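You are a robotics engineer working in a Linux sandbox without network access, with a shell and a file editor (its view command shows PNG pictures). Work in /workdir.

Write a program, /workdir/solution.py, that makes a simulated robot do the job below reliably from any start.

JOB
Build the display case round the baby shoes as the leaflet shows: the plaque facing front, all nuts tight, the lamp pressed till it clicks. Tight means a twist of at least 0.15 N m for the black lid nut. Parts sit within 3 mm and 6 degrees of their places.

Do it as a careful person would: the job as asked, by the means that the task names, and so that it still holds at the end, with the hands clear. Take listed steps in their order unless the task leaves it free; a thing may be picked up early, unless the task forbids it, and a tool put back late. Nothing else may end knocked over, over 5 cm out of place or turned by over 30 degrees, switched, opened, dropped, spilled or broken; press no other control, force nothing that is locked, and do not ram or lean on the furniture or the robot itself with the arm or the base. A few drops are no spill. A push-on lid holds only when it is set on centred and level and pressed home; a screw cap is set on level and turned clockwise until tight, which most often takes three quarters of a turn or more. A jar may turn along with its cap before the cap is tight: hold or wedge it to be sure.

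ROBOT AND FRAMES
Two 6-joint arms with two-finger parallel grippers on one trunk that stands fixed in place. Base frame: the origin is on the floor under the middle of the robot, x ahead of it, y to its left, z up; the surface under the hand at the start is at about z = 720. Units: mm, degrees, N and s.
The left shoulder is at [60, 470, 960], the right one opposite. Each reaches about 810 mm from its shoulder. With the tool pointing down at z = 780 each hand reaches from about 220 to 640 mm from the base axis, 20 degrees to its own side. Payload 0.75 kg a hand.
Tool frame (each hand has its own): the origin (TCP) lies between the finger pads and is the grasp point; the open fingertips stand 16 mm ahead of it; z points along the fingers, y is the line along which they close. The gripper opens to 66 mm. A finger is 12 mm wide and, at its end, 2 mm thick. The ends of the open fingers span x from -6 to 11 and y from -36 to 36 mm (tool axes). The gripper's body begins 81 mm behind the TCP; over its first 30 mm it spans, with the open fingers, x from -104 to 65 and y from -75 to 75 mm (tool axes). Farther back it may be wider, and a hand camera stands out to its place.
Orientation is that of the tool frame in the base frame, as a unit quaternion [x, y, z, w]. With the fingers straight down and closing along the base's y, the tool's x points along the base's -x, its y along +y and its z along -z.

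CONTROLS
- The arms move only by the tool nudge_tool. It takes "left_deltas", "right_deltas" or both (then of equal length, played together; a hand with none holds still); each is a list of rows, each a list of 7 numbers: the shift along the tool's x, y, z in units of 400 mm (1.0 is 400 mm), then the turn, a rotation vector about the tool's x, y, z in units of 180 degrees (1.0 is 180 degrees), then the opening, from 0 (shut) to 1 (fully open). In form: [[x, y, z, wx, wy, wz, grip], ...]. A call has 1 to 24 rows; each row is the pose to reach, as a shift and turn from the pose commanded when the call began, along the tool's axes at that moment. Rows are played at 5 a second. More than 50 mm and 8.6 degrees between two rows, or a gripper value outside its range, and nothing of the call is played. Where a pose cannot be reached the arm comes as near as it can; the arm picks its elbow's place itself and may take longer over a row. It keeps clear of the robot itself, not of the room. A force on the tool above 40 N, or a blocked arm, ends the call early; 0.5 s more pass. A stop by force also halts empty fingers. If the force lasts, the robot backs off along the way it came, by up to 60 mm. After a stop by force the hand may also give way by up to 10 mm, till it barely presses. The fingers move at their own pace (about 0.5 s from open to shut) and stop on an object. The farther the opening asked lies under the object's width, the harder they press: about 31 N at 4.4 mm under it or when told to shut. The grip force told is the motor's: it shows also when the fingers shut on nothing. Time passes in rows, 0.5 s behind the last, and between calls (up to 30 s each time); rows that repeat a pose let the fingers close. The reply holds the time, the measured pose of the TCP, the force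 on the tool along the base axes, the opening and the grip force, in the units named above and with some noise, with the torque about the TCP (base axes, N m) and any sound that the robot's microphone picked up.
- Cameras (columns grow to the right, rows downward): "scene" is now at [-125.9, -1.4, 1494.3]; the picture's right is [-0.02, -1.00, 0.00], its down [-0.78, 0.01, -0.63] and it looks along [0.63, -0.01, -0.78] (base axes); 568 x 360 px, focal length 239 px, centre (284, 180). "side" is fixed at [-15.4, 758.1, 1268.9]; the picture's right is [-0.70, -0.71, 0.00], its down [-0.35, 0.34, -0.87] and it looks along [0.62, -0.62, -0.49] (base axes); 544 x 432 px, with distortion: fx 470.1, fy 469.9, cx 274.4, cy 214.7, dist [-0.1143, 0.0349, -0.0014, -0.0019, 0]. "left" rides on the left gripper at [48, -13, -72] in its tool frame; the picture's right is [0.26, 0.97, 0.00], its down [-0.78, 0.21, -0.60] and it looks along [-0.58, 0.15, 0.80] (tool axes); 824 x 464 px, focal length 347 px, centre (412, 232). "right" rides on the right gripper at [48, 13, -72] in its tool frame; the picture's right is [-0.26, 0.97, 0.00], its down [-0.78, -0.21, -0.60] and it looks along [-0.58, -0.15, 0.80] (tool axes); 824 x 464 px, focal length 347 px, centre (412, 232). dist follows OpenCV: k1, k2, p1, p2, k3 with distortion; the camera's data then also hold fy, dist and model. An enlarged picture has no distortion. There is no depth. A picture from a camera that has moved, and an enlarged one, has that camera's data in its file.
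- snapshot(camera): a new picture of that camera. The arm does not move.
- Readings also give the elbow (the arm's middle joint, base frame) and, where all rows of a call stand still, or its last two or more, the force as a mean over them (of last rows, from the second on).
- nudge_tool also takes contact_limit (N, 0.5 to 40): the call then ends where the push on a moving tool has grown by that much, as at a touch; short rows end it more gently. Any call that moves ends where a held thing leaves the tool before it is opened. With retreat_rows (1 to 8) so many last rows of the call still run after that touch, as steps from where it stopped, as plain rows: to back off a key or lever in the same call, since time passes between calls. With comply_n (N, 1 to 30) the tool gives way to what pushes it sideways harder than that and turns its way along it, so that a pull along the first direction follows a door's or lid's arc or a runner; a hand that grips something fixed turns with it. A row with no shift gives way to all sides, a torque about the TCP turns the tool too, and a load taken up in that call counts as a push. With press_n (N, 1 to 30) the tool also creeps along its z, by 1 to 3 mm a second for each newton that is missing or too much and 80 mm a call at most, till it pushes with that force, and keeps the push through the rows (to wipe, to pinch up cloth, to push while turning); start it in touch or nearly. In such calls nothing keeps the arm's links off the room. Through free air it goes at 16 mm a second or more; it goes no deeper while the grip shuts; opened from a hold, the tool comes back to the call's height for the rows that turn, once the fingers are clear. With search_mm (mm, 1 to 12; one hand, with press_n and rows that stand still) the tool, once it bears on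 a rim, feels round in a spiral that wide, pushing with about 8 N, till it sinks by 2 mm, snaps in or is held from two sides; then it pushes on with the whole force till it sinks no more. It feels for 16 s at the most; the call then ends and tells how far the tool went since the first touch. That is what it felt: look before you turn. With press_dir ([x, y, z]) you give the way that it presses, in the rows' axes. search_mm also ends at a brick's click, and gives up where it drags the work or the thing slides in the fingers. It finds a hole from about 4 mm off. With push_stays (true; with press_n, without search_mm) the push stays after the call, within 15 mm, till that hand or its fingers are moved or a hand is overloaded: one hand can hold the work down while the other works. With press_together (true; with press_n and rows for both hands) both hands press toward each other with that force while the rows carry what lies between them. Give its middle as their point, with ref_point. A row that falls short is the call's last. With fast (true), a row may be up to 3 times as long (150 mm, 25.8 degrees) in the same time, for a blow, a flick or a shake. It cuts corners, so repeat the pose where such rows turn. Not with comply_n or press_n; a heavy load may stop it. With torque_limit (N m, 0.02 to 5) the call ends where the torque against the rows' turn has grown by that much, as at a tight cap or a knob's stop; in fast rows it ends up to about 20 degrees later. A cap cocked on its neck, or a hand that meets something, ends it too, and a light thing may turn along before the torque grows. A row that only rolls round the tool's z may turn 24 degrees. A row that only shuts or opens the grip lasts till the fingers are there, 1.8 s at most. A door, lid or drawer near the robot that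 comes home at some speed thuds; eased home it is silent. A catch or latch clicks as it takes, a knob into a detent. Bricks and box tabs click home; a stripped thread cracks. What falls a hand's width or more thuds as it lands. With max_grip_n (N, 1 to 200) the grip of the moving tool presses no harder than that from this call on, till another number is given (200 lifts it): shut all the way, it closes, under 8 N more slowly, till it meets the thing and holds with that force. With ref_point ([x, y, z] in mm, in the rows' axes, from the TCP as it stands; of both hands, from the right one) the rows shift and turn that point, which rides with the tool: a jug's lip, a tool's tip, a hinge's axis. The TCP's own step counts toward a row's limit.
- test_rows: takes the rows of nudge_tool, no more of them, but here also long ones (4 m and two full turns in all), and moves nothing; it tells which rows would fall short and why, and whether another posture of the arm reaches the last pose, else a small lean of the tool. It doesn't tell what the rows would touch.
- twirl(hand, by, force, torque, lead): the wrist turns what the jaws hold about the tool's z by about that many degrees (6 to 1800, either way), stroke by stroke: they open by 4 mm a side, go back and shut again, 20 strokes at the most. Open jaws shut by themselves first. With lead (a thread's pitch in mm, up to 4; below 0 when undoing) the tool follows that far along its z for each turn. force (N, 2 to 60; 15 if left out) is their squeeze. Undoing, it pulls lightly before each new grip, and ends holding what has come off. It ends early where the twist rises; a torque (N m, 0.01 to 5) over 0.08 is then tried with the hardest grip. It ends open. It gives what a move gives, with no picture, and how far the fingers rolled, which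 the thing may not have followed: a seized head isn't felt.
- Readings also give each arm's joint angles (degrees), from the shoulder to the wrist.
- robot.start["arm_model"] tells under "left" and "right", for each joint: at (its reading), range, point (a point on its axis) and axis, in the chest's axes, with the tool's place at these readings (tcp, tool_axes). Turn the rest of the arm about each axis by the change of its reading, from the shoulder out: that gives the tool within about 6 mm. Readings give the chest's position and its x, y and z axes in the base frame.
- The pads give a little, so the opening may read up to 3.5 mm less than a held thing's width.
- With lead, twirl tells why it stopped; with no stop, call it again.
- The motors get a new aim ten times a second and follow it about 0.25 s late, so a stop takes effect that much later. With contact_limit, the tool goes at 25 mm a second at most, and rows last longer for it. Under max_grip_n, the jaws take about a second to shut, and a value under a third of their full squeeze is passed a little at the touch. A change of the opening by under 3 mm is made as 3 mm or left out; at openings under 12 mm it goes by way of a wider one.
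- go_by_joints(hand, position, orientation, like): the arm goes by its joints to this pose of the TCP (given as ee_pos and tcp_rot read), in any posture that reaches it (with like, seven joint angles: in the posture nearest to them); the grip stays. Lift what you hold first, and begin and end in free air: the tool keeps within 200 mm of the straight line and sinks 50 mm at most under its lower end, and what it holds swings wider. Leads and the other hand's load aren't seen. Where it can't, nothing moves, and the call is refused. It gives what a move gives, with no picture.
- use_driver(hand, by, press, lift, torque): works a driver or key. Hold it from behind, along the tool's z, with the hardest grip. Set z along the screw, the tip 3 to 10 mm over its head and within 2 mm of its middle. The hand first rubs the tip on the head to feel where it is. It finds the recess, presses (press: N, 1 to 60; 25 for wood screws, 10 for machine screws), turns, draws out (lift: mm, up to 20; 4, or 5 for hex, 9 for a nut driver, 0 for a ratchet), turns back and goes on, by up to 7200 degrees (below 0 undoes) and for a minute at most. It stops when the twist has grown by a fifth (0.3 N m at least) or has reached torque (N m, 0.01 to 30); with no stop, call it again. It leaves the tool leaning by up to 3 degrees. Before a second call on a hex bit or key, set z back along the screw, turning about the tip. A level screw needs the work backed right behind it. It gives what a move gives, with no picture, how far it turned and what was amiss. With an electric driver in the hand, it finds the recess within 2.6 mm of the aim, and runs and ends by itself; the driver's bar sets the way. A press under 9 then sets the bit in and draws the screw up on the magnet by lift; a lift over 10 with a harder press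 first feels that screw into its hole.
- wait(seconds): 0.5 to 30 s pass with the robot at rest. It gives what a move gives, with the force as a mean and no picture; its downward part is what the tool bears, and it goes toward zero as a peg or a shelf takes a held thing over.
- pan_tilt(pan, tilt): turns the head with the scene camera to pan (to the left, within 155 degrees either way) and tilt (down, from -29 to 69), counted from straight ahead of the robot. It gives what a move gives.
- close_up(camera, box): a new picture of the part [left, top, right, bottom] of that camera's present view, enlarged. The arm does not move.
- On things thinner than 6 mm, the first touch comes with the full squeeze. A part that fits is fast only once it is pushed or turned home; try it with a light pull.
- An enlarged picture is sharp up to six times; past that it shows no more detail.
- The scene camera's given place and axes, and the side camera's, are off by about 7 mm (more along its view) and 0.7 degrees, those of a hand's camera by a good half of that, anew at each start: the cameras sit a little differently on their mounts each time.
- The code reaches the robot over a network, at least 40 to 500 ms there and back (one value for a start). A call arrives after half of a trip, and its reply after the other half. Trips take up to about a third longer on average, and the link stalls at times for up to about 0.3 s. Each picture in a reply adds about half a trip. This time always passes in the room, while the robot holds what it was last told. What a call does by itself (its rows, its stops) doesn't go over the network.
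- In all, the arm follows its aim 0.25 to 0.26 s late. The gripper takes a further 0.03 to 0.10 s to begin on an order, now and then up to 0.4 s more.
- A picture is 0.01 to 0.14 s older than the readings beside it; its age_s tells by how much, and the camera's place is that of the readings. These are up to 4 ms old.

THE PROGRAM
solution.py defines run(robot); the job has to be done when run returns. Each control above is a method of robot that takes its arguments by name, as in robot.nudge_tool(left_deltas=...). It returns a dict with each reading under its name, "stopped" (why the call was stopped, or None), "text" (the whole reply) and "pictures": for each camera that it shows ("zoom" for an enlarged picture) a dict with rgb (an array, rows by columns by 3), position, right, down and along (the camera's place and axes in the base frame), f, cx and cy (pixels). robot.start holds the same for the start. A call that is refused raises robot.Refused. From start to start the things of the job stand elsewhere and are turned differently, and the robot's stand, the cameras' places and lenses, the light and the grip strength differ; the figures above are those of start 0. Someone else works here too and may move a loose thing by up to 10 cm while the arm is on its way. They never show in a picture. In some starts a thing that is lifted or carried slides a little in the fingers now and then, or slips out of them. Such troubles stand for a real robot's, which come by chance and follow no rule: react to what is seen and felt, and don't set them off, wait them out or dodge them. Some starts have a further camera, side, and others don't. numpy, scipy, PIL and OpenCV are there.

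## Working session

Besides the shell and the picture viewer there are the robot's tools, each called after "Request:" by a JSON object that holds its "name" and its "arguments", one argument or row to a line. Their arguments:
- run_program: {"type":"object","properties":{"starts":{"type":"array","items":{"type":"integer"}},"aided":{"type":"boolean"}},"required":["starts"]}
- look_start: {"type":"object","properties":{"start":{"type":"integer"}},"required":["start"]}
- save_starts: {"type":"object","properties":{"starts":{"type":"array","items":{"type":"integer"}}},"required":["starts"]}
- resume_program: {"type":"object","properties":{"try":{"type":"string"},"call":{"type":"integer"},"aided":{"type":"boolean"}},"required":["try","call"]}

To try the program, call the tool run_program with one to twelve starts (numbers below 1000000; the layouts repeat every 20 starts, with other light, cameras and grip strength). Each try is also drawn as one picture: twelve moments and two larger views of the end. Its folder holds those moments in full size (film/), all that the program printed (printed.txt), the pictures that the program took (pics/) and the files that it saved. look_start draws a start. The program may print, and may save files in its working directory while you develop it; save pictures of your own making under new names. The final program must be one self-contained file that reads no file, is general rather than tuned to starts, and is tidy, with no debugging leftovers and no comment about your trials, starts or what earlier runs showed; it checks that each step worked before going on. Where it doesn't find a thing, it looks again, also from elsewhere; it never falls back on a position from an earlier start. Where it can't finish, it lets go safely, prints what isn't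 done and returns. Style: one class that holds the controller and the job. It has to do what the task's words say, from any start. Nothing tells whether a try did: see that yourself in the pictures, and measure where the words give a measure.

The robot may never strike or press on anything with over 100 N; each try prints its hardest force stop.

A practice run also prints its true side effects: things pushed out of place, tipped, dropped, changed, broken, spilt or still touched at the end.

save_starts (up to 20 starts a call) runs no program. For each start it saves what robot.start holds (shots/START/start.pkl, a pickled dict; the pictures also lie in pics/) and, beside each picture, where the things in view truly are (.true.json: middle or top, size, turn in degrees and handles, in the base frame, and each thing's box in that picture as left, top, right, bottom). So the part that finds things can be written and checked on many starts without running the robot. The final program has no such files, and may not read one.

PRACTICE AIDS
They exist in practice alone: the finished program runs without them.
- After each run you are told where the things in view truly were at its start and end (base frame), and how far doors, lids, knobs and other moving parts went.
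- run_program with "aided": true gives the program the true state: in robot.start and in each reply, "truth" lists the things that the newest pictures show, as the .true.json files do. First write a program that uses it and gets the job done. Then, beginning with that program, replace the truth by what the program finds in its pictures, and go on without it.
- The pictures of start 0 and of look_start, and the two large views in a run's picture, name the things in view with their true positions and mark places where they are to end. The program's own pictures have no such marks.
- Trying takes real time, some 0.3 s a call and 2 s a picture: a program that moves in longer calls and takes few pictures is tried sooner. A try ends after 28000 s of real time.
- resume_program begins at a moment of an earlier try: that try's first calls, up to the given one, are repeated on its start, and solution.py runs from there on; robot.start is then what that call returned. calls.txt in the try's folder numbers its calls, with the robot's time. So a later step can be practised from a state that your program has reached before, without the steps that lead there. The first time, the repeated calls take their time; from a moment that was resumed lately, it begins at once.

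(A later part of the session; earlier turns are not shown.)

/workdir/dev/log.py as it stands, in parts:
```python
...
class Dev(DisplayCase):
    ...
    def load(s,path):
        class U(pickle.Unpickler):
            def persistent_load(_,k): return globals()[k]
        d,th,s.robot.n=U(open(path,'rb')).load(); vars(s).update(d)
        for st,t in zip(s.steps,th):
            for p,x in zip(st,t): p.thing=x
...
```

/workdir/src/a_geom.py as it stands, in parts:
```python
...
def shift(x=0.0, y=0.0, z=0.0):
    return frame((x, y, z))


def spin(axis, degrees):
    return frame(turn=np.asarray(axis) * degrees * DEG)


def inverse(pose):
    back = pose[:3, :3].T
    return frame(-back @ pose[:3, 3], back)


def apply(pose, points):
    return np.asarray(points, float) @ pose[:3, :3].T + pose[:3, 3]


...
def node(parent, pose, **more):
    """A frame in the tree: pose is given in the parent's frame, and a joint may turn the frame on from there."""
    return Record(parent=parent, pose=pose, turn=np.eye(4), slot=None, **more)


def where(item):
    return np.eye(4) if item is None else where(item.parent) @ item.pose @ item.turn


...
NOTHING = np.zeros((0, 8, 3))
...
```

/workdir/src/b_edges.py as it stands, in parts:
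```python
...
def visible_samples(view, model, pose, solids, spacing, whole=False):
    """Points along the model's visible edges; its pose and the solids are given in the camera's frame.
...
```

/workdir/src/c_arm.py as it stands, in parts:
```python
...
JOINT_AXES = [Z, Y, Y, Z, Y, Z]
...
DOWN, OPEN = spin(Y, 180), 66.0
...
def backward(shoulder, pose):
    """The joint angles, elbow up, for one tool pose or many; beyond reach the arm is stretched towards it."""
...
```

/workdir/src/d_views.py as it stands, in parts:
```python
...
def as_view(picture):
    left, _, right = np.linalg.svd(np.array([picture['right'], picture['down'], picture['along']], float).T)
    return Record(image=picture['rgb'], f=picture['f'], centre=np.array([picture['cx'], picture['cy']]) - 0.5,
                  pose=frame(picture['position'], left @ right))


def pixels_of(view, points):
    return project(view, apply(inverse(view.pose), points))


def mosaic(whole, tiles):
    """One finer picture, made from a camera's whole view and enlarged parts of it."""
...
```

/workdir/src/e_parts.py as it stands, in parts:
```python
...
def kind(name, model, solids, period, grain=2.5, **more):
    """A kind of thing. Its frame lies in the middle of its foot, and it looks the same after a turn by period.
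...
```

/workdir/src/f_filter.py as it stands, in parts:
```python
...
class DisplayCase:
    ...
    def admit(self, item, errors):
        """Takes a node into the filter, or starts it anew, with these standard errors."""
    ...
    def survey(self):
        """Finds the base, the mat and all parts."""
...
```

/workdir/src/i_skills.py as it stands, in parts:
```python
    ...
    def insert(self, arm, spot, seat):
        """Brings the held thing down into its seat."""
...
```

```bash
cd /workdir && python3 dev/test_plan.py; grep -E "tap|stroke|twirl|CALL" runs/015_start178/log.txt | cut -c1-220 | tail -42
```

```text
(0, 0) 9.9 shoe:r-45@30>l+25/6 shoe:XXXX plaq:r-25@10/3 cube:r+0/7 RELAY cube:l-30/4 post:l+40d/7 post:l-25/2 post:l-35/3 post:l+50d/9 green panel:XXXX shor:r-30@45>l-25@-15/5 shor:r-25@15/4 long:r-35@30/5 lid:l+5/0 nut:l-35/4 nut:l+5/2 nut:l-10/3 nut:l+0/2 lamp:l+5/1
(-50, 0) 9.2 shoe:r-45@30>l+25/6 shoe:r-30@30/7 plaq:r-15@10/2 cube:r-30/4 post:l-35/3 post:l-20/1 post:l-35/3 post:l+35d/6 gree:r-25@45>l-30@-15/7 shor:r-35@45>l-20@-15/5 shor:r-10@15/2 long:r-30/2 lid:l+0/0 nut:l-30/3 nut:l+0/2 nut:l+5/2 nut:l+0/2 lamp:l+0/1
(-50, -50) 10.9 shoe:r-30@30/5 shoe:r-20@15/4 plaq:r+0/1 cube:r+15/2 post:r-40/4 post:l-20/1 post:l-30/2 post:l-50/5 gree:r-20@45>l-35@-15/6 shor:r-30@45>l-25@-15/5 shor:r+0/1 long:r-15/1 lid:l+5/0 nut:l-40/4 nut:l+0/2 nut:l-15/3 nut:l+0/2 lamp:l+5/1
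(-50, -100) 10.2 shoe:r-25@15/3 shoe:r+10@15/3 plaq:r+5@-10/1 cube:r+10/1 post:r-30/2 post:l-30/2 post:r-40/4 post:l-40/4 gree:r-25@30/4 shor:r-30@45>l-25@-15/5 shor:r+0/0 long:r+5/0 lid:l-15/1 nut:l+45/7 nut:l-10/2 nut:l-25/3 nut:l+0/2 lamp:l-20/2
(-50, -150) 8.0 shoe:r-20/2 shoe:r+5/2 plaq:r-15@-10/1 cube:r-5/1 post:r-20/1 post:l-40/4 post:r-30/2 post:r+35d/5 gree:r-15@15/3 shor:r-35@15/5 shor:r+0/0 long:r+0/0 lid:l-25/1 nut:XXXX nut:l-15/3 nut:l-40/4 nut:l+0/2 lamp:l-25/3
(-100, 0) 10.2 shoe:l+25/4 shoe:r-20@30/5 plaq:r+5@-10/2 cube:r-20/3 post:l-25/1 post:l-10/0 post:l-20/1 post:l-35/3 gree:r-10@45>l-35@-30/6 shor:r-30@45>l-25@-15/5 shor:r-5/1 long:r-20/1 lid:l+0/0 nut:l-20/3 nut:l+0/2 nut:l+0/2 nut:l-5/2 lamp:l+0/1
(-100, -50) 10.0 shoe:r-25@15/3 shoe:r+15@15/3 plaq:r+0@-10/1 cube:r+10/1 post:r-30/2 post:l-5/0 post:l-20/1 post:l-35/3 gree:r-25@30/4 shor:r-30@45>l-25@-15/5 shor:r+0/0 long:r-10/0 lid:l+0/0 nut:l-30/3 nut:l+0/2 nut:l-10/2 nut:l+0/2 lamp:l+0/1
(-100, -100) 9.0 shoe:r-20/2 shoe:r+10/2 plaq:r-15@-10/1 cube:r-5/1 post:r-15/1 post:l-15/1 post:r-30/2 post:l-30/2 gree:r-15@15/2 shor:r-40@45>l-15@-15/5 shor:r+0/0 long:r+0/0 lid:l+5/0 nut:l-40/5 nut:l+0/2 nut:l-20/3 nut:l+0/2 lamp:l+5/2
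(-100, -150) 7.1 shoe:r-5/1 shoe:r+0/2 plaq:r-15@-10/1 cube:r-10/1 post:r-5/0 post:l-30/2 post:r-20/1 post:r-35/3 gree:r-5@-15/1 shor:r-25@15/3 shor:r+0/0 long:r+0/0 lid:l-15/1 nut:XXXX nut:l-10/2 nut:l-35/4 nut:l+0/2 lamp:l-20/2
(-100, -200) 6.0 shoe:r+0/1 shoe:r+0/2 plaq:r-15@-10/1 cube:r-10/1 post:r+0/0 post:r-20/1 post:r-20/1 post:r-35/3 gree:r+0/0 shor:r-5/1 shor:r+0/0 long:r+0/0 lid:l-30/2 nut:r+25/4 nut:l-15/3 nut:l-45/5 nut:l+0/2 lamp:l-30/3
(-150, -50) 10.4 shoe:r-20/3 shoe:r+10@15/2 plaq:r-5/1 cube:r+5/1 post:r-15/1 post:l+0/0 post:l+10/0 post:l-20/1 gree:r-15@-15/2 shor:r-30@45>l-25@-15/5 shor:r+0/0 long:r+5/0 lid:l+0/0 nut:l-20/3 nut:l+0/2 nut:l-5/2 nut:l-5/2 lamp:l+0/1
(-150, -100) 7.8 shoe:r+5@15/1 shoe:r+0/2 plaq:r-15@-10/1 cube:r-10/1 post:r-5/0 post:l-5/0 post:r-20/1 post:l-20/1 gree:r-5@-15/1 shor:r-30@45>l-25@-15/5 shor:r+0/0 long:r+0/0 lid:l+0/0 nut:l-30/4 nut:l+0/2 nut:l-15/3 nut:l+0/2 lamp:l+0/1
(-150, -200) 5.8 shoe:r+0/1 shoe:r+0/2 plaq:r-15@-10/1 cube:r-10/1 post:r+0/0 post:r-15/1 post:r-10/0 post:r-25/1 gree:r+0/0 shor:r+0/0 shor:r+0/0 long:r+0/0 lid:l-20/1 nut:r+20/4 nut:l-10/2 nut:l-40/5 nut:l+0/2 lamp:r-5/2
[671 t866]   stroke 5 360.0 [-0.5  1.3  0.5 -0.1 -0.5  0.2] [-6.2, 9.2, 0.1] [-0.07, -0.25, 0.06]
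[672 t868]    CALL nudge_tool {'torque_limit': 0.3} stopped None left joints allow a turn about the tool's z of: [260.0, -80.0]
[672 t868]   stroke 5 395.0 [ 0.4  1.2  0.8 -0.  -0.2 -0.2] [-8.6, 11.0, -0.4] [0.11, -0.12, 0.04]
[676 t875]    CALL nudge_tool {'torque_limit': 0.3} stopped None left joints allow a turn about the tool's z of: [300.0, -50.0]
[676 t875]   stroke 6 430.0 [ 0.9  1.7  0.   0.  -0.3 -0.1] [-7.3, 9.6, -0.5] [-0.12, -0.21, 0.06]
[677 t877]    CALL nudge_tool {'torque_limit': 0.3} stopped None left joints allow a turn about the tool's z of: [260.0, -80.0]
[677 t877]   stroke 6 465.0 [ 2.   1.1  0.3 -0.3 -0.2 -0.2] [-9.8, 12.7, -0.5] [-0.15, -0.23, 0.06]
[682 t885]    CALL nudge_tool {'torque_limit': 0.3} stopped None left joints allow a turn about the tool's z of: [300.0, -50.0]
[682 t885]   stroke 7 500.0 [ 0.8  1.6  0.8  0.2 -0.  -0.4] [-6.9, 7.2, 0.2] [-0.06, -0.16, 0.07]
[683 t886]    CALL nudge_tool {'torque_limit': 0.3} stopped None left joints allow a turn about the tool's z of: [260.0, -80.0]
[683 t886]   stroke 7 535.0 [ 2.   1.2  1.1 -0.3 -0.3 -0.1] [-8.3, 11.2, 0.4] [-0.07, -0.13, 0.07]
[688 t895]    CALL nudge_tool {'torque_limit': 0.3} stopped None left joints allow a turn about the tool's z of: [300.0, -50.0]
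[688 t895]   stroke 8 570.0 [-1.   1.4  1.6  0.  -0.6 -0.2] [-7.1, 9.3, -0.7] [-0.14, -0.28, 0.08]
[689 t896]    CALL nudge_tool {'torque_limit': 0.3} stopped None left joints allow a turn about the tool's z of: [260.0, -80.0]
[689 t896]   stroke 8 605.0 [-0.2  1.1  1.6 -0.3 -0.3 -0.2] [-9.8, 12.8, -0.1] [-0.24, -0.25, 0.03]
[693 t904]    CALL nudge_tool {'torque_limit': 0.3} stopped None left joints allow a turn about the tool's z of: [300.0, -50.0]
[693 t904]   stroke 9 640.0 [-0.2  2.2 -0.   0.  -0.4 -0.1] [-7.7, 11.3, 0.1] [-0.11, -0.07, 0.06]
[694 t905]    CALL nudge_tool {'torque_limit': 0.3} stopped None left joints allow a turn about the tool's z of: [260.0, -80.0]
[694 t905]   stroke 9 675.0 [ 1.1  2.1  0.2 -0.3 -0.3 -0.1] [-8.7, 13.1, 0.3] [-0.1, -0.14, 0.07]
[700 t914]    CALL nudge_tool {'torque_limit': 0.3} stopped None left joints allow a turn about the tool's z of: [300.0, -50.0]
[700 t914]   stroke 10 710.0 [-0.6  2.  -0.4 -0.1 -0.4  0. ] [-9.0, 10.4, 0.0] [0.0, -0.21, 0.06]
[701 t916]    CALL nudge_tool {'torque_limit': 0.3} stopped None left joints allow a turn about the tool's z of: [260.0, -80.0]
[701 t916]   stroke 10 745.0 [ 0.6  1.5 -0.2 -0.3 -0.2 -0.1] [-9.1, 13.0, -0.1] [-0.21, -0.09, 0.07]
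[706 t924]    CALL nudge_tool {'torque_limit': 0.3} stopped None left joints allow a turn about the tool's z of: [300.0, -50.0]
[706 t924]   stroke 11 780.0 [ 0.9  1.7  0.6 -0.  -0.2  0.4] [-7.2, 8.5, -0.5] [0.04, -0.17, 0.06]
[707 t926]    CALL nudge_tool {'torque_limit': 0.3} stopped None left joints allow a turn about the tool's z of: [260.0, -80.0]
[707 t926]   stroke 11 815.0 [ 2.   1.3  0.7  0.  -0.2  0.2] [-8.6, 11.3, -0.3] [-0.11, -0.1, 0.03]
[711 t933]    CALL nudge_tool {'torque_limit': 0.3} stopped None left joints allow a turn about the tool's z of: [300.0, -50.0]
[711 t933]   stroke 12 850.0 [ 0.3  2.1  0.4 -0.1 -0.3  0.2] [-8.4, 9.8, 0.5] [-0.05, -0.15, 0.07]
[712 t935]    CALL nudge_tool {'torque_limit': 0.3} stopped None left joints allow a turn about the tool's z of: [260.0, -80.0]
[712 t935]   stroke 12 885.0 [ 1.7  1.6  0.5 -0.3  0.  -0.1] [-9.2, 13.3, 0.1] [-0.2, -0.14, 0.03]
[718 t944]    CALL nudge_tool {'torque_limit': 0.3} stopped None left joints allow a turn about the tool's z of: [300.0, -50.0]
[718 t944]   stroke 13 920.0 [-0.3  2.5  0.3 -0.4 -0.2  0.2] [-9.3, 11.2, 0.1] [-0.15, -0.16, 0.03]
[719 t945]    CALL nudge_tool {'torque_limit': 0.3} stopped None left joints allow a turn about the tool's z of: [260.0, -80.0]
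[719 t945]   stroke 13 955.0 [ 1.5  2.4  0.8 -0.2 -0.2 -0. ] [-9.0, 12.0, -0.2] [0.03, 0.03, 0.08]
[765 t1002] tap 3 [-1.   1.1 -0.1 -0.  -0.1  0.1] [-5.5, 6.3, 5.2] ]
[766 t1003] tap 6 [-1.5  1.2  0.2  0.  -0.3  0.1] [3.0, -4.0, 14.7] ]
[767 t1004] tap 9 [-1.4  1.2  0.3 -0.1 -0.3  0.1] [1.1, -1.7, 15.6] ]
[768 t1005] tap 12 [-0.7  1.   1.4 -0.1 -0.4  0.1] [-2.3, 3.2, 15.4] , 0.0, 0.0002], [0.0, 1.0, 0.0001], [-0.0002, -0.0001, 1.0]]
[769 t1006] tap 16 [-0.8  0.9  1.4 -0.1 -0.2  0.1] [-3.1, 3.1, 19.3]  axes: [[1.0, 0.0, 0.0003], [0.0, 1.0, 0.0001], [-0.0003, -0.0001, 1.0]]
[770 t1008] tap 20 [-1.   1.   1.6 -0.1 -0.2  0.1] [0.1, 1.0, 25.7] ]
[771 t1009] tap 25 [-1.   1.   1.7 -0.1 -0.2  0.1] [0.9, 1.1, 29.3]  axes: [[1.0, 0.0, 0.0004], [0.0, 1.0, 0.0001], [-0.0004, -0.0001, 1.0]]
```

```bash
cd /workdir && ls shots | head -30; python3 - <<'E'
import json,glob
for s in range(20):
    f=glob.glob(f'shots/{s}/pics/*scene*.true.json')
    if not f: continue
    t=json.load(open(f[0])); t=t if isinstance(t,list) else t.get('things',t)
    print(s,[(x['name'][:10],x.get('turned',x.get('turn'))) for x in t if any(k in x['name'] for k in('plaque','shoe','cube','green'))])
print(t[0])
E
ls runs/015_start178/pics | head -24; sed -n 1,40p v4.py
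```

```text
0
1
10
11
12
13
14
15
16
17
18
19
2
3
4
5
6
7
8
9
0 [('baby shoe', None), ('baby shoe', None), ('cedar cube', None), ('brass plaq', None), ('green back', None)]
1 [('baby shoe', None), ('baby shoe', None), ('cedar cube', None), ('brass plaq', None), ('green back', None)]
2 [('baby shoe', None), ('baby shoe', None), ('cedar cube', None), ('brass plaq', None), ('green back', None)]
3 [('baby shoe', None), ('baby shoe', None), ('cedar cube', None), ('brass plaq', None), ('green back', None)]
4 [('baby shoe', None), ('baby shoe', None), ('cedar cube', None), ('brass plaq', None), ('green back', None)]
5 [('baby shoe', None), ('baby shoe', None), ('cedar cube', None), ('brass plaq', None), ('green back', None)]
6 [('baby shoe', None), ('baby shoe', None), ('cedar cube', None), ('brass plaq', None), ('green back', None)]
7 [('baby shoe', None), ('baby shoe', None), ('cedar cube', None), ('brass plaq', None), ('green back', None)]
8 [('baby shoe', None), ('baby shoe', None), ('cedar cube', None), ('brass plaq', None), ('green back', None)]
9 [('baby shoe', None), ('baby shoe', None), ('cedar cube', None), ('brass plaq', None), ('green back', None)]
10 [('baby shoe', None), ('baby shoe', None), ('cedar cube', None), ('brass plaq', None), ('green back', None)]
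11 [('baby shoe', None), ('baby shoe', None), ('cedar cube', None), ('brass plaq', None), ('green back', None)]
12 [('baby shoe', None), ('baby shoe', None), ('cedar cube', None), ('brass plaq', None), ('green back', None)]
13 [('baby shoe', None), ('baby shoe', None), ('cedar cube', None), ('brass plaq', None), ('green back', None)]
14 [('baby shoe', None), ('baby shoe', None), ('cedar cube', None), ('brass plaq', None), ('green back', None)]
15 [('baby shoe', None), ('baby shoe', None), ('cedar cube', None), ('brass plaq', None), ('green back', None)]
16 [('baby shoe', None), ('baby shoe', None), ('cedar cube', None), ('brass plaq', None), ('green back', None)]
17 [('baby shoe', None), ('baby shoe', None), ('cedar cube', None), ('brass plaq', None), ('green back', None)]
18 [('baby shoe', None), ('baby shoe', None), ('cedar cube', None), ('brass plaq', None), ('green back', None)]
19 [('baby shoe', None), ('baby shoe', None), ('cedar cube', None), ('brass plaq', None), ('green back', None)]
{'name': 'baby shoe', 'centre': [453.0, -185.0, 754.0], 'size': [131.0, 47.0, 47.0], 'yaw': -90.0, 'tilt': 0, 'foot_top_z': [730.0, 778.0], 'box': [290, 123, 325, 138]}
000_left.json
000_left.png
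000_right.json
000_right.png
000_scene.json
000_scene.png
000_side.json
000_side.png
005_scene.json
005_scene.png
006_zoom.json
006_zoom.png
007_zoom.json
007_zoom.png
008_zoom.json
008_zoom.png
009_zoom.json
009_zoom.png
010_zoom.json
010_zoom.png
011_zoom.json
011_zoom.png
014_right.json
014_right.png
from m0 import *
import re
def survey(st,run='010'):
    d=load(f'{run}_start{st}'); S=[mkview(s) for s in d['shots'] if s['cam']=='scene']
    return mosaic(S[0],S[1:]),d
if __name__=='__main__':
    ims=[]
    for st in (101,113,119):
        v,d=survey(st); print(v.image.shape,len(d['shots']),v.pose[:3,3],[s['box'] for s in d['shots']][1])
        u=pixels_of(v,[[180,640,720],[180,-640,720],[800,0,1000]]).astype(int); ims.append(v.image[max(0,u[2,1]):u[0,1],u[0,0]:u[1,0]])
    save('/tmp/a.png',grid(ims[:2],1))
```

```bash
cd /workdir && python3 - <<'E'
import json,glob
for s in range(20):
    f=glob.glob(f'shots/{s}/pics/*scene*.true.json')
    t=json.load(open(f[0]))
    print(s,[(x['name'][:5],x['yaw'],x['tilt']) for x in t if any(k in x['name'] for k in('plaque','shoe','cube','green'))], [ (x['centre'][:2]) for x in t if 'nut' in x['name'] or 'cube' in x['name']])
E
grep -E "CALL.*(snap|heard)" runs/015_start178/log.txt | cut -c1-300 | head; grep -n "snap\b" -r runs/015_start178/*.txt | head -3
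cat > dev/ovw.py <<'E'
"""Rebuilds the first overview of a try from its pictures."""
import json,glob,os,cv2,numpy as np
def pic(f):
    j=json.load(open(f[:-4]+'.json')); j['rgb']=np.ascontiguousarray(cv2.imread(f)[...,::-1]); return j
def overview_files(d):
    fs=sorted(glob.glob(d+'/pics/*.png'),key=lambda f:int(os.path.basename(f).split('_')[0])); fs=[f for f in fs if not os.path.basename(f).startswith('000')]
    out=[fs[0]]
    for f in fs[1:]:
        if 'zoom' not in f: break
        out.append(f)
    return out
E
cat runs/015_start178/pics/006_zoom.json
```

```text
runs/015_start178/log.txt:849:heard: snap
{"position": [-126.9, 0.1, 1493.0], "right": [0.0016, -1.0, 0.0], "down": [-0.7876, -0.0013, -0.6161], "along": [0.6161, 0.001, -0.7876], "f": 999.9, "cx": 781.8, "cy": 234.5, "age_s": 0.045}Traceback (most recent call last):
  File "<stdin>", line 5, in <module>
  File "<stdin>", line 5, in <genexpr>
TypeError: string indices must be integers, not 'str'
```

```bash
cd /workdir && python3 - <<'E'
import json,glob
for s in range(20):
    f=glob.glob(f'shots/{s}/pics/*scene*.true.json')
    t=json.load(open(f[0]))['things']
    print(s,[(x['name'][:5],x['yaw'],x['tilt']) for x in t if any(k in x['name'] for k in('plaque','shoe','cube','green'))], [ (x['centre'][:2]) for x in t if 'nut' in x['name'] or 'cube' in x['name']])
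E
sed -n 845,853p runs/015_start178/log.txt | cut -c1-300
cat > dev/test_survey2.py <<'E'
import sys,time,glob,pickle
sys.path.insert(0,'/workdir/dev'); sys.path.insert(0,'/workdir')
from ovw import pic,overview_files
src=''.join(open(f).read() for f in sorted(glob.glob('/workdir/src/[a-h]_*.py'))); exec(compile(src,'sol','exec'))
np.set_printoptions(precision=1,suppress=True,linewidth=200)
start=pickle.load(open('/workdir/shots/0/start.pkl','rb'))
class T(DisplayCase):
    def note(self,*a): pass
    def overview(self):
        v=self.v; self.head=self.admit(node(None,v.pose,name='scene',view=v),[7,7,10,.7,.7,.7]); v.camera=self.head
        for a in self.arms:
            a.joints=backward(a.shoulder,shift(300,520*a.side,1020)@DOWN)
            for s,ax,q in zip(a.seats,JOINT_AXES,a.joints): s.turn=spin(ax,q)
        return v
    def believe(self,fit): self.m=getattr(self,'m',[])+[round(float(fit.match),2)]; super().believe(fit)
NOM={'shoe':[(-75,-235),(3,-235)],'plaque':[(-2,-365)],'post':[(145,y) for y in(-90,-30,30,90)],'short pane':[(63,-270),(98,-270)],'long pane':[(133,-270)],'green panel':[(168,-270)],'lid':[(78,280)]}
ims=[]
for d in sum([sorted(glob.glob('/workdir/runs/'+a)) for a in sys.argv[1:]],[]):
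    V=[as_view(pic(f)) for f in overview_files(d)]; v=mosaic(V[0],V[1:]); j=T(Record(start=start)); j.v=v; t=time.time(); j.survey()
    print(d[-12:],round(time.time()-t,1),'lost',[t.kind.name for t in j.lost],j.m)
    for th in j.things[2:]:
        c=apply(inverse(where(j.base)),where(th)[:3,3])
        if th.kind.name in NOM:
            e=min(np.linalg.norm(c[:2]-n) for n in NOM[th.kind.name])
            if e>3: print('    ',th.kind.name,c,round(e,1))
    im=np.ascontiguousarray(v.image[...,::-1]); to=inverse(where(j.head))
    for th in j.things:
        for u in visible_samples(v,th.kind.model,to@where(th),NOTHING,3).pixels.round().astype(int): im[u[1],u[0]]=(0,0,255)
    v.pose=where(j.head); u=pixels_of(v,apply(where(j.mat),[[-220,520,0],[-220,-520,0],[170,0,90]])).astype(int); cv2.imwrite(f'/tmp/sv{d[-3:]}.png',im[max(0,u[2,1]):u[0,1],max(0,u[0,0]):u[1,0]])
E
python3 dev/test_survey2.py '015_start178' 014_start158
```

```text
0 [('baby ', -90.0, 0), ('baby ', -90.0, 0), ('cedar', 58.0, 0), ('brass', -90.0, 0), ('green', -90.0, 0)] [[548.0, -289.0], [428.0, 492.0], [428.0, 439.0], [428.0, 386.0]]
1 [('baby ', -90.0, 0), ('baby ', -90.0, 0), ('cedar', -80.0, 0), ('brass', -90.0, 0), ('green', -90.0, 0)] [[312.0, -487.0], [278.0, 292.0], [278.0, 239.0], [278.0, 186.0]]
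2 [('baby ', -90.0, 0), ('baby ', -90.0, 0), ('cedar', -161.0, 90), ('brass', -90.0, 0), ('green', -90.0, 0)] [[512.0, -348.0], [312.0, 496.0], [328.0, 439.0], [328.0, 386.0]]
3 [('baby ', 88.0, 0), ('baby ', -90.0, 0), ('cedar', 17.0, 90), ('brass', -90.0, 0), ('green', -90.0, 0)] [[510.0, -446.0], [378.0, 392.0], [378.0, 339.0], [378.0, 286.0]]
4 [('baby ', -90.0, 0), ('baby ', -90.0, 0), ('cedar', 73.0, 0), ('brass', -90.0, 0), ('green', -90.0, 0)] [[345.0, -338.0], [328.0, 442.0], [328.0, 389.0], [313.0, 333.0]]
5 [('baby ', -90.0, 0), ('baby ', -90.0, 0), ('cedar', 21.0, 0), ('brass', -90.0, 0), ('green', -90.0, 0)] [[453.0, -402.0], [325.0, 373.0], [328.0, 339.0], [322.0, 300.0]]
6 [('baby ', -90.0, 0), ('baby ', -90.0, 0), ('cedar', -31.0, 0), ('brass', -90.0, 0), ('green', -90.0, 0)] [[577.0, -454.0], [378.0, 342.0], [378.0, 289.0], [380.0, 223.0]]
7 [('baby ', -90.0, 0), ('baby ', -90.0, 0), ('cedar', 158.0, 37), ('brass', -90.0, 0), ('green', -90.0, 0)] [[290.0, -386.0], [288.0, 454.0], [278.0, 389.0], [276.0, 349.0]]
8 [('baby ', -90.0, 0), ('baby ', -90.0, 0), ('cedar', -27.0, 90), ('brass', -90.0, 0), ('green', -90.0, 0)] [[365.0, -439.0], [378.0, 392.0], [378.0, 339.0], [378.0, 286.0]]
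9 [('baby ', -90.0, 0), ('baby ', -90.0, 0), ('cedar', -135.0, 0), ('brass', -90.0, 0), ('green', -90.0, 0)] [[448.0, -407.0], [278.0, 392.0], [278.0, 339.0], [280.0, 299.0]]
10 [('baby ', -90.0, 0), ('baby ', -90.0, 0), ('cedar', -174.0, 0), ('brass', -90.0, 0), ('green', -90.0, 0)] [[464.0, -97.0], [346.0, 428.0], [328.0, 389.0], [330.0, 346.0]]
11 [('baby ', -90.0, 0), ('baby ', -90.0, 0), ('cedar', 123.0, 90), ('brass', -90.0, 0), ('green', -90.0, 0)] [[421.0, -451.0], [328.0, 392.0], [319.0, 329.0], [328.0, 286.0]]
12 [('baby ', -90.0, 0), ('baby ', -90.0, 0), ('cedar', 34.0, 0), ('brass', -90.0, 0), ('green', -90.0, 0)] [[407.0, -296.0], [378.0, 492.0], [394.0, 453.0], [378.0, 386.0]]
13 [('baby ', -90.0, 0), ('baby ', -90.0, 0), ('cedar', 100.0, 0), ('brass', -90.0, 0), ('green', -90.0, 0)] [[313.0, -444.0], [328.0, 342.0], [328.0, 289.0], [311.0, 237.0]]
14 [('baby ', -90.0, 0), ('baby ', -90.0, 0), ('cedar', 31.0, 0), ('brass', -90.0, 0), ('green', -90.0, 0)] [[361.0, -462.0], [328.0, 292.0], [328.0, 239.0], [328.0, 186.0]]
15 [('baby ', -90.0, 0), ('baby ', -90.0, 0), ('cedar', 3.0, 0), ('brass', -90.0, 0), ('green', -90.0, 0)] [[365.0, -339.0], [328.0, 392.0], [328.0, 339.0], [328.0, 286.0]]
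16 [('baby ', -90.0, 0), ('baby ', -90.0, 0), ('cedar', 45.0, 0), ('brass', -90.0, 0), ('green', -90.0, 0)] [[329.0, -506.0], [328.0, 292.0], [328.0, 239.0], [328.0, 186.0]]
17 [('baby ', -90.0, 0), ('baby ', -90.0, 0), ('cedar', -86.0, 0), ('brass', -90.0, 0), ('green', -90.0, 0)] [[468.0, -130.0], [278.0, 392.0], [278.0, 339.0], [278.0, 286.0]]
18 [('baby ', -90.0, 0), ('baby ', -90.0, 0), ('cedar', 21.0, 0), ('brass', -90.0, 0), ('green', -90.0, 0)] [[510.0, -334.0], [367.0, 459.0], [383.0, 398.0], [365.0, 352.0]]
19 [('baby ', -90.0, 0), ('baby ', -90.0, 0), ('cedar', 68.0, 90), ('brass', -90.0, 0), ('green', -90.0, 0)] [[296.0, -295.0], [378.0, 442.0], [378.0, 389.0], [395.0, 333.0]]
chest axes: [[1.0, 0.0, 0.0003], [0.0, 1.0, 0.0], [-0.0003, 0.0, 1.0]]
head pan, tilt: [0.1, 52.0]
[768 t1005] tap 12 [-0.7  1.   1.4 -0.1 -0.4  0.1] [-2.3, 3.2, 15.4] , 0.0, 0.0002], [0.0, 1.0, 0.0001], [-0.0002, -0.0001, 1.0]]
head pan, tilt: [0.1, 52.0]
heard: snap
[769 t1006] tap 16 [-0.8  0.9  1.4 -0.1 -0.2  0.1] [-3.1, 3.1, 19.3]  axes: [[1.0, 0.0, 0.0003], [0.0, 1.0, 0.0001], [-0.0003, -0.0001, 1.0]]
head pan, tilt: [0.1, 52.0]
[770 t1008] tap 20 [-1.   1.   1.6 -0.1 -0.2  0.1] [0.1, 1.0, 25.7] ]
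chest axes: [[1.0, 0.0, 0.0004], [0.0, 1.0, 0.0], [-0.0004, 0.0, 1.0]]
015_start178 8.9 lost [] [0.83, 0.84, 0.84, 0.82, 0.75, 0.75, 0.81, 0.83, 0.82, 0.77, 0.79, 0.71, 0.71, 0.66, 0.93, 0.93, 0.93, 0.92, 0.92, 0.9]
     shoe [ -72.  -235.7  -22. ] 3.0
     shoe [   6.  -235.8  -22. ] 3.1
014_start158 7.5 lost [] [0.84, 0.84, 0.81, 0.81, 0.7, 0.75, 0.84, 0.77, 0.74, 0.77, 0.82, 0.72, 0.69, 0.66, 0.93, 0.92, 0.93, 0.92, 0.91, 0.89]
     shoe [   6.  -235.8  -22. ] 3.1
     shoe [ -72.  -235.8  -22. ] 3.1
```

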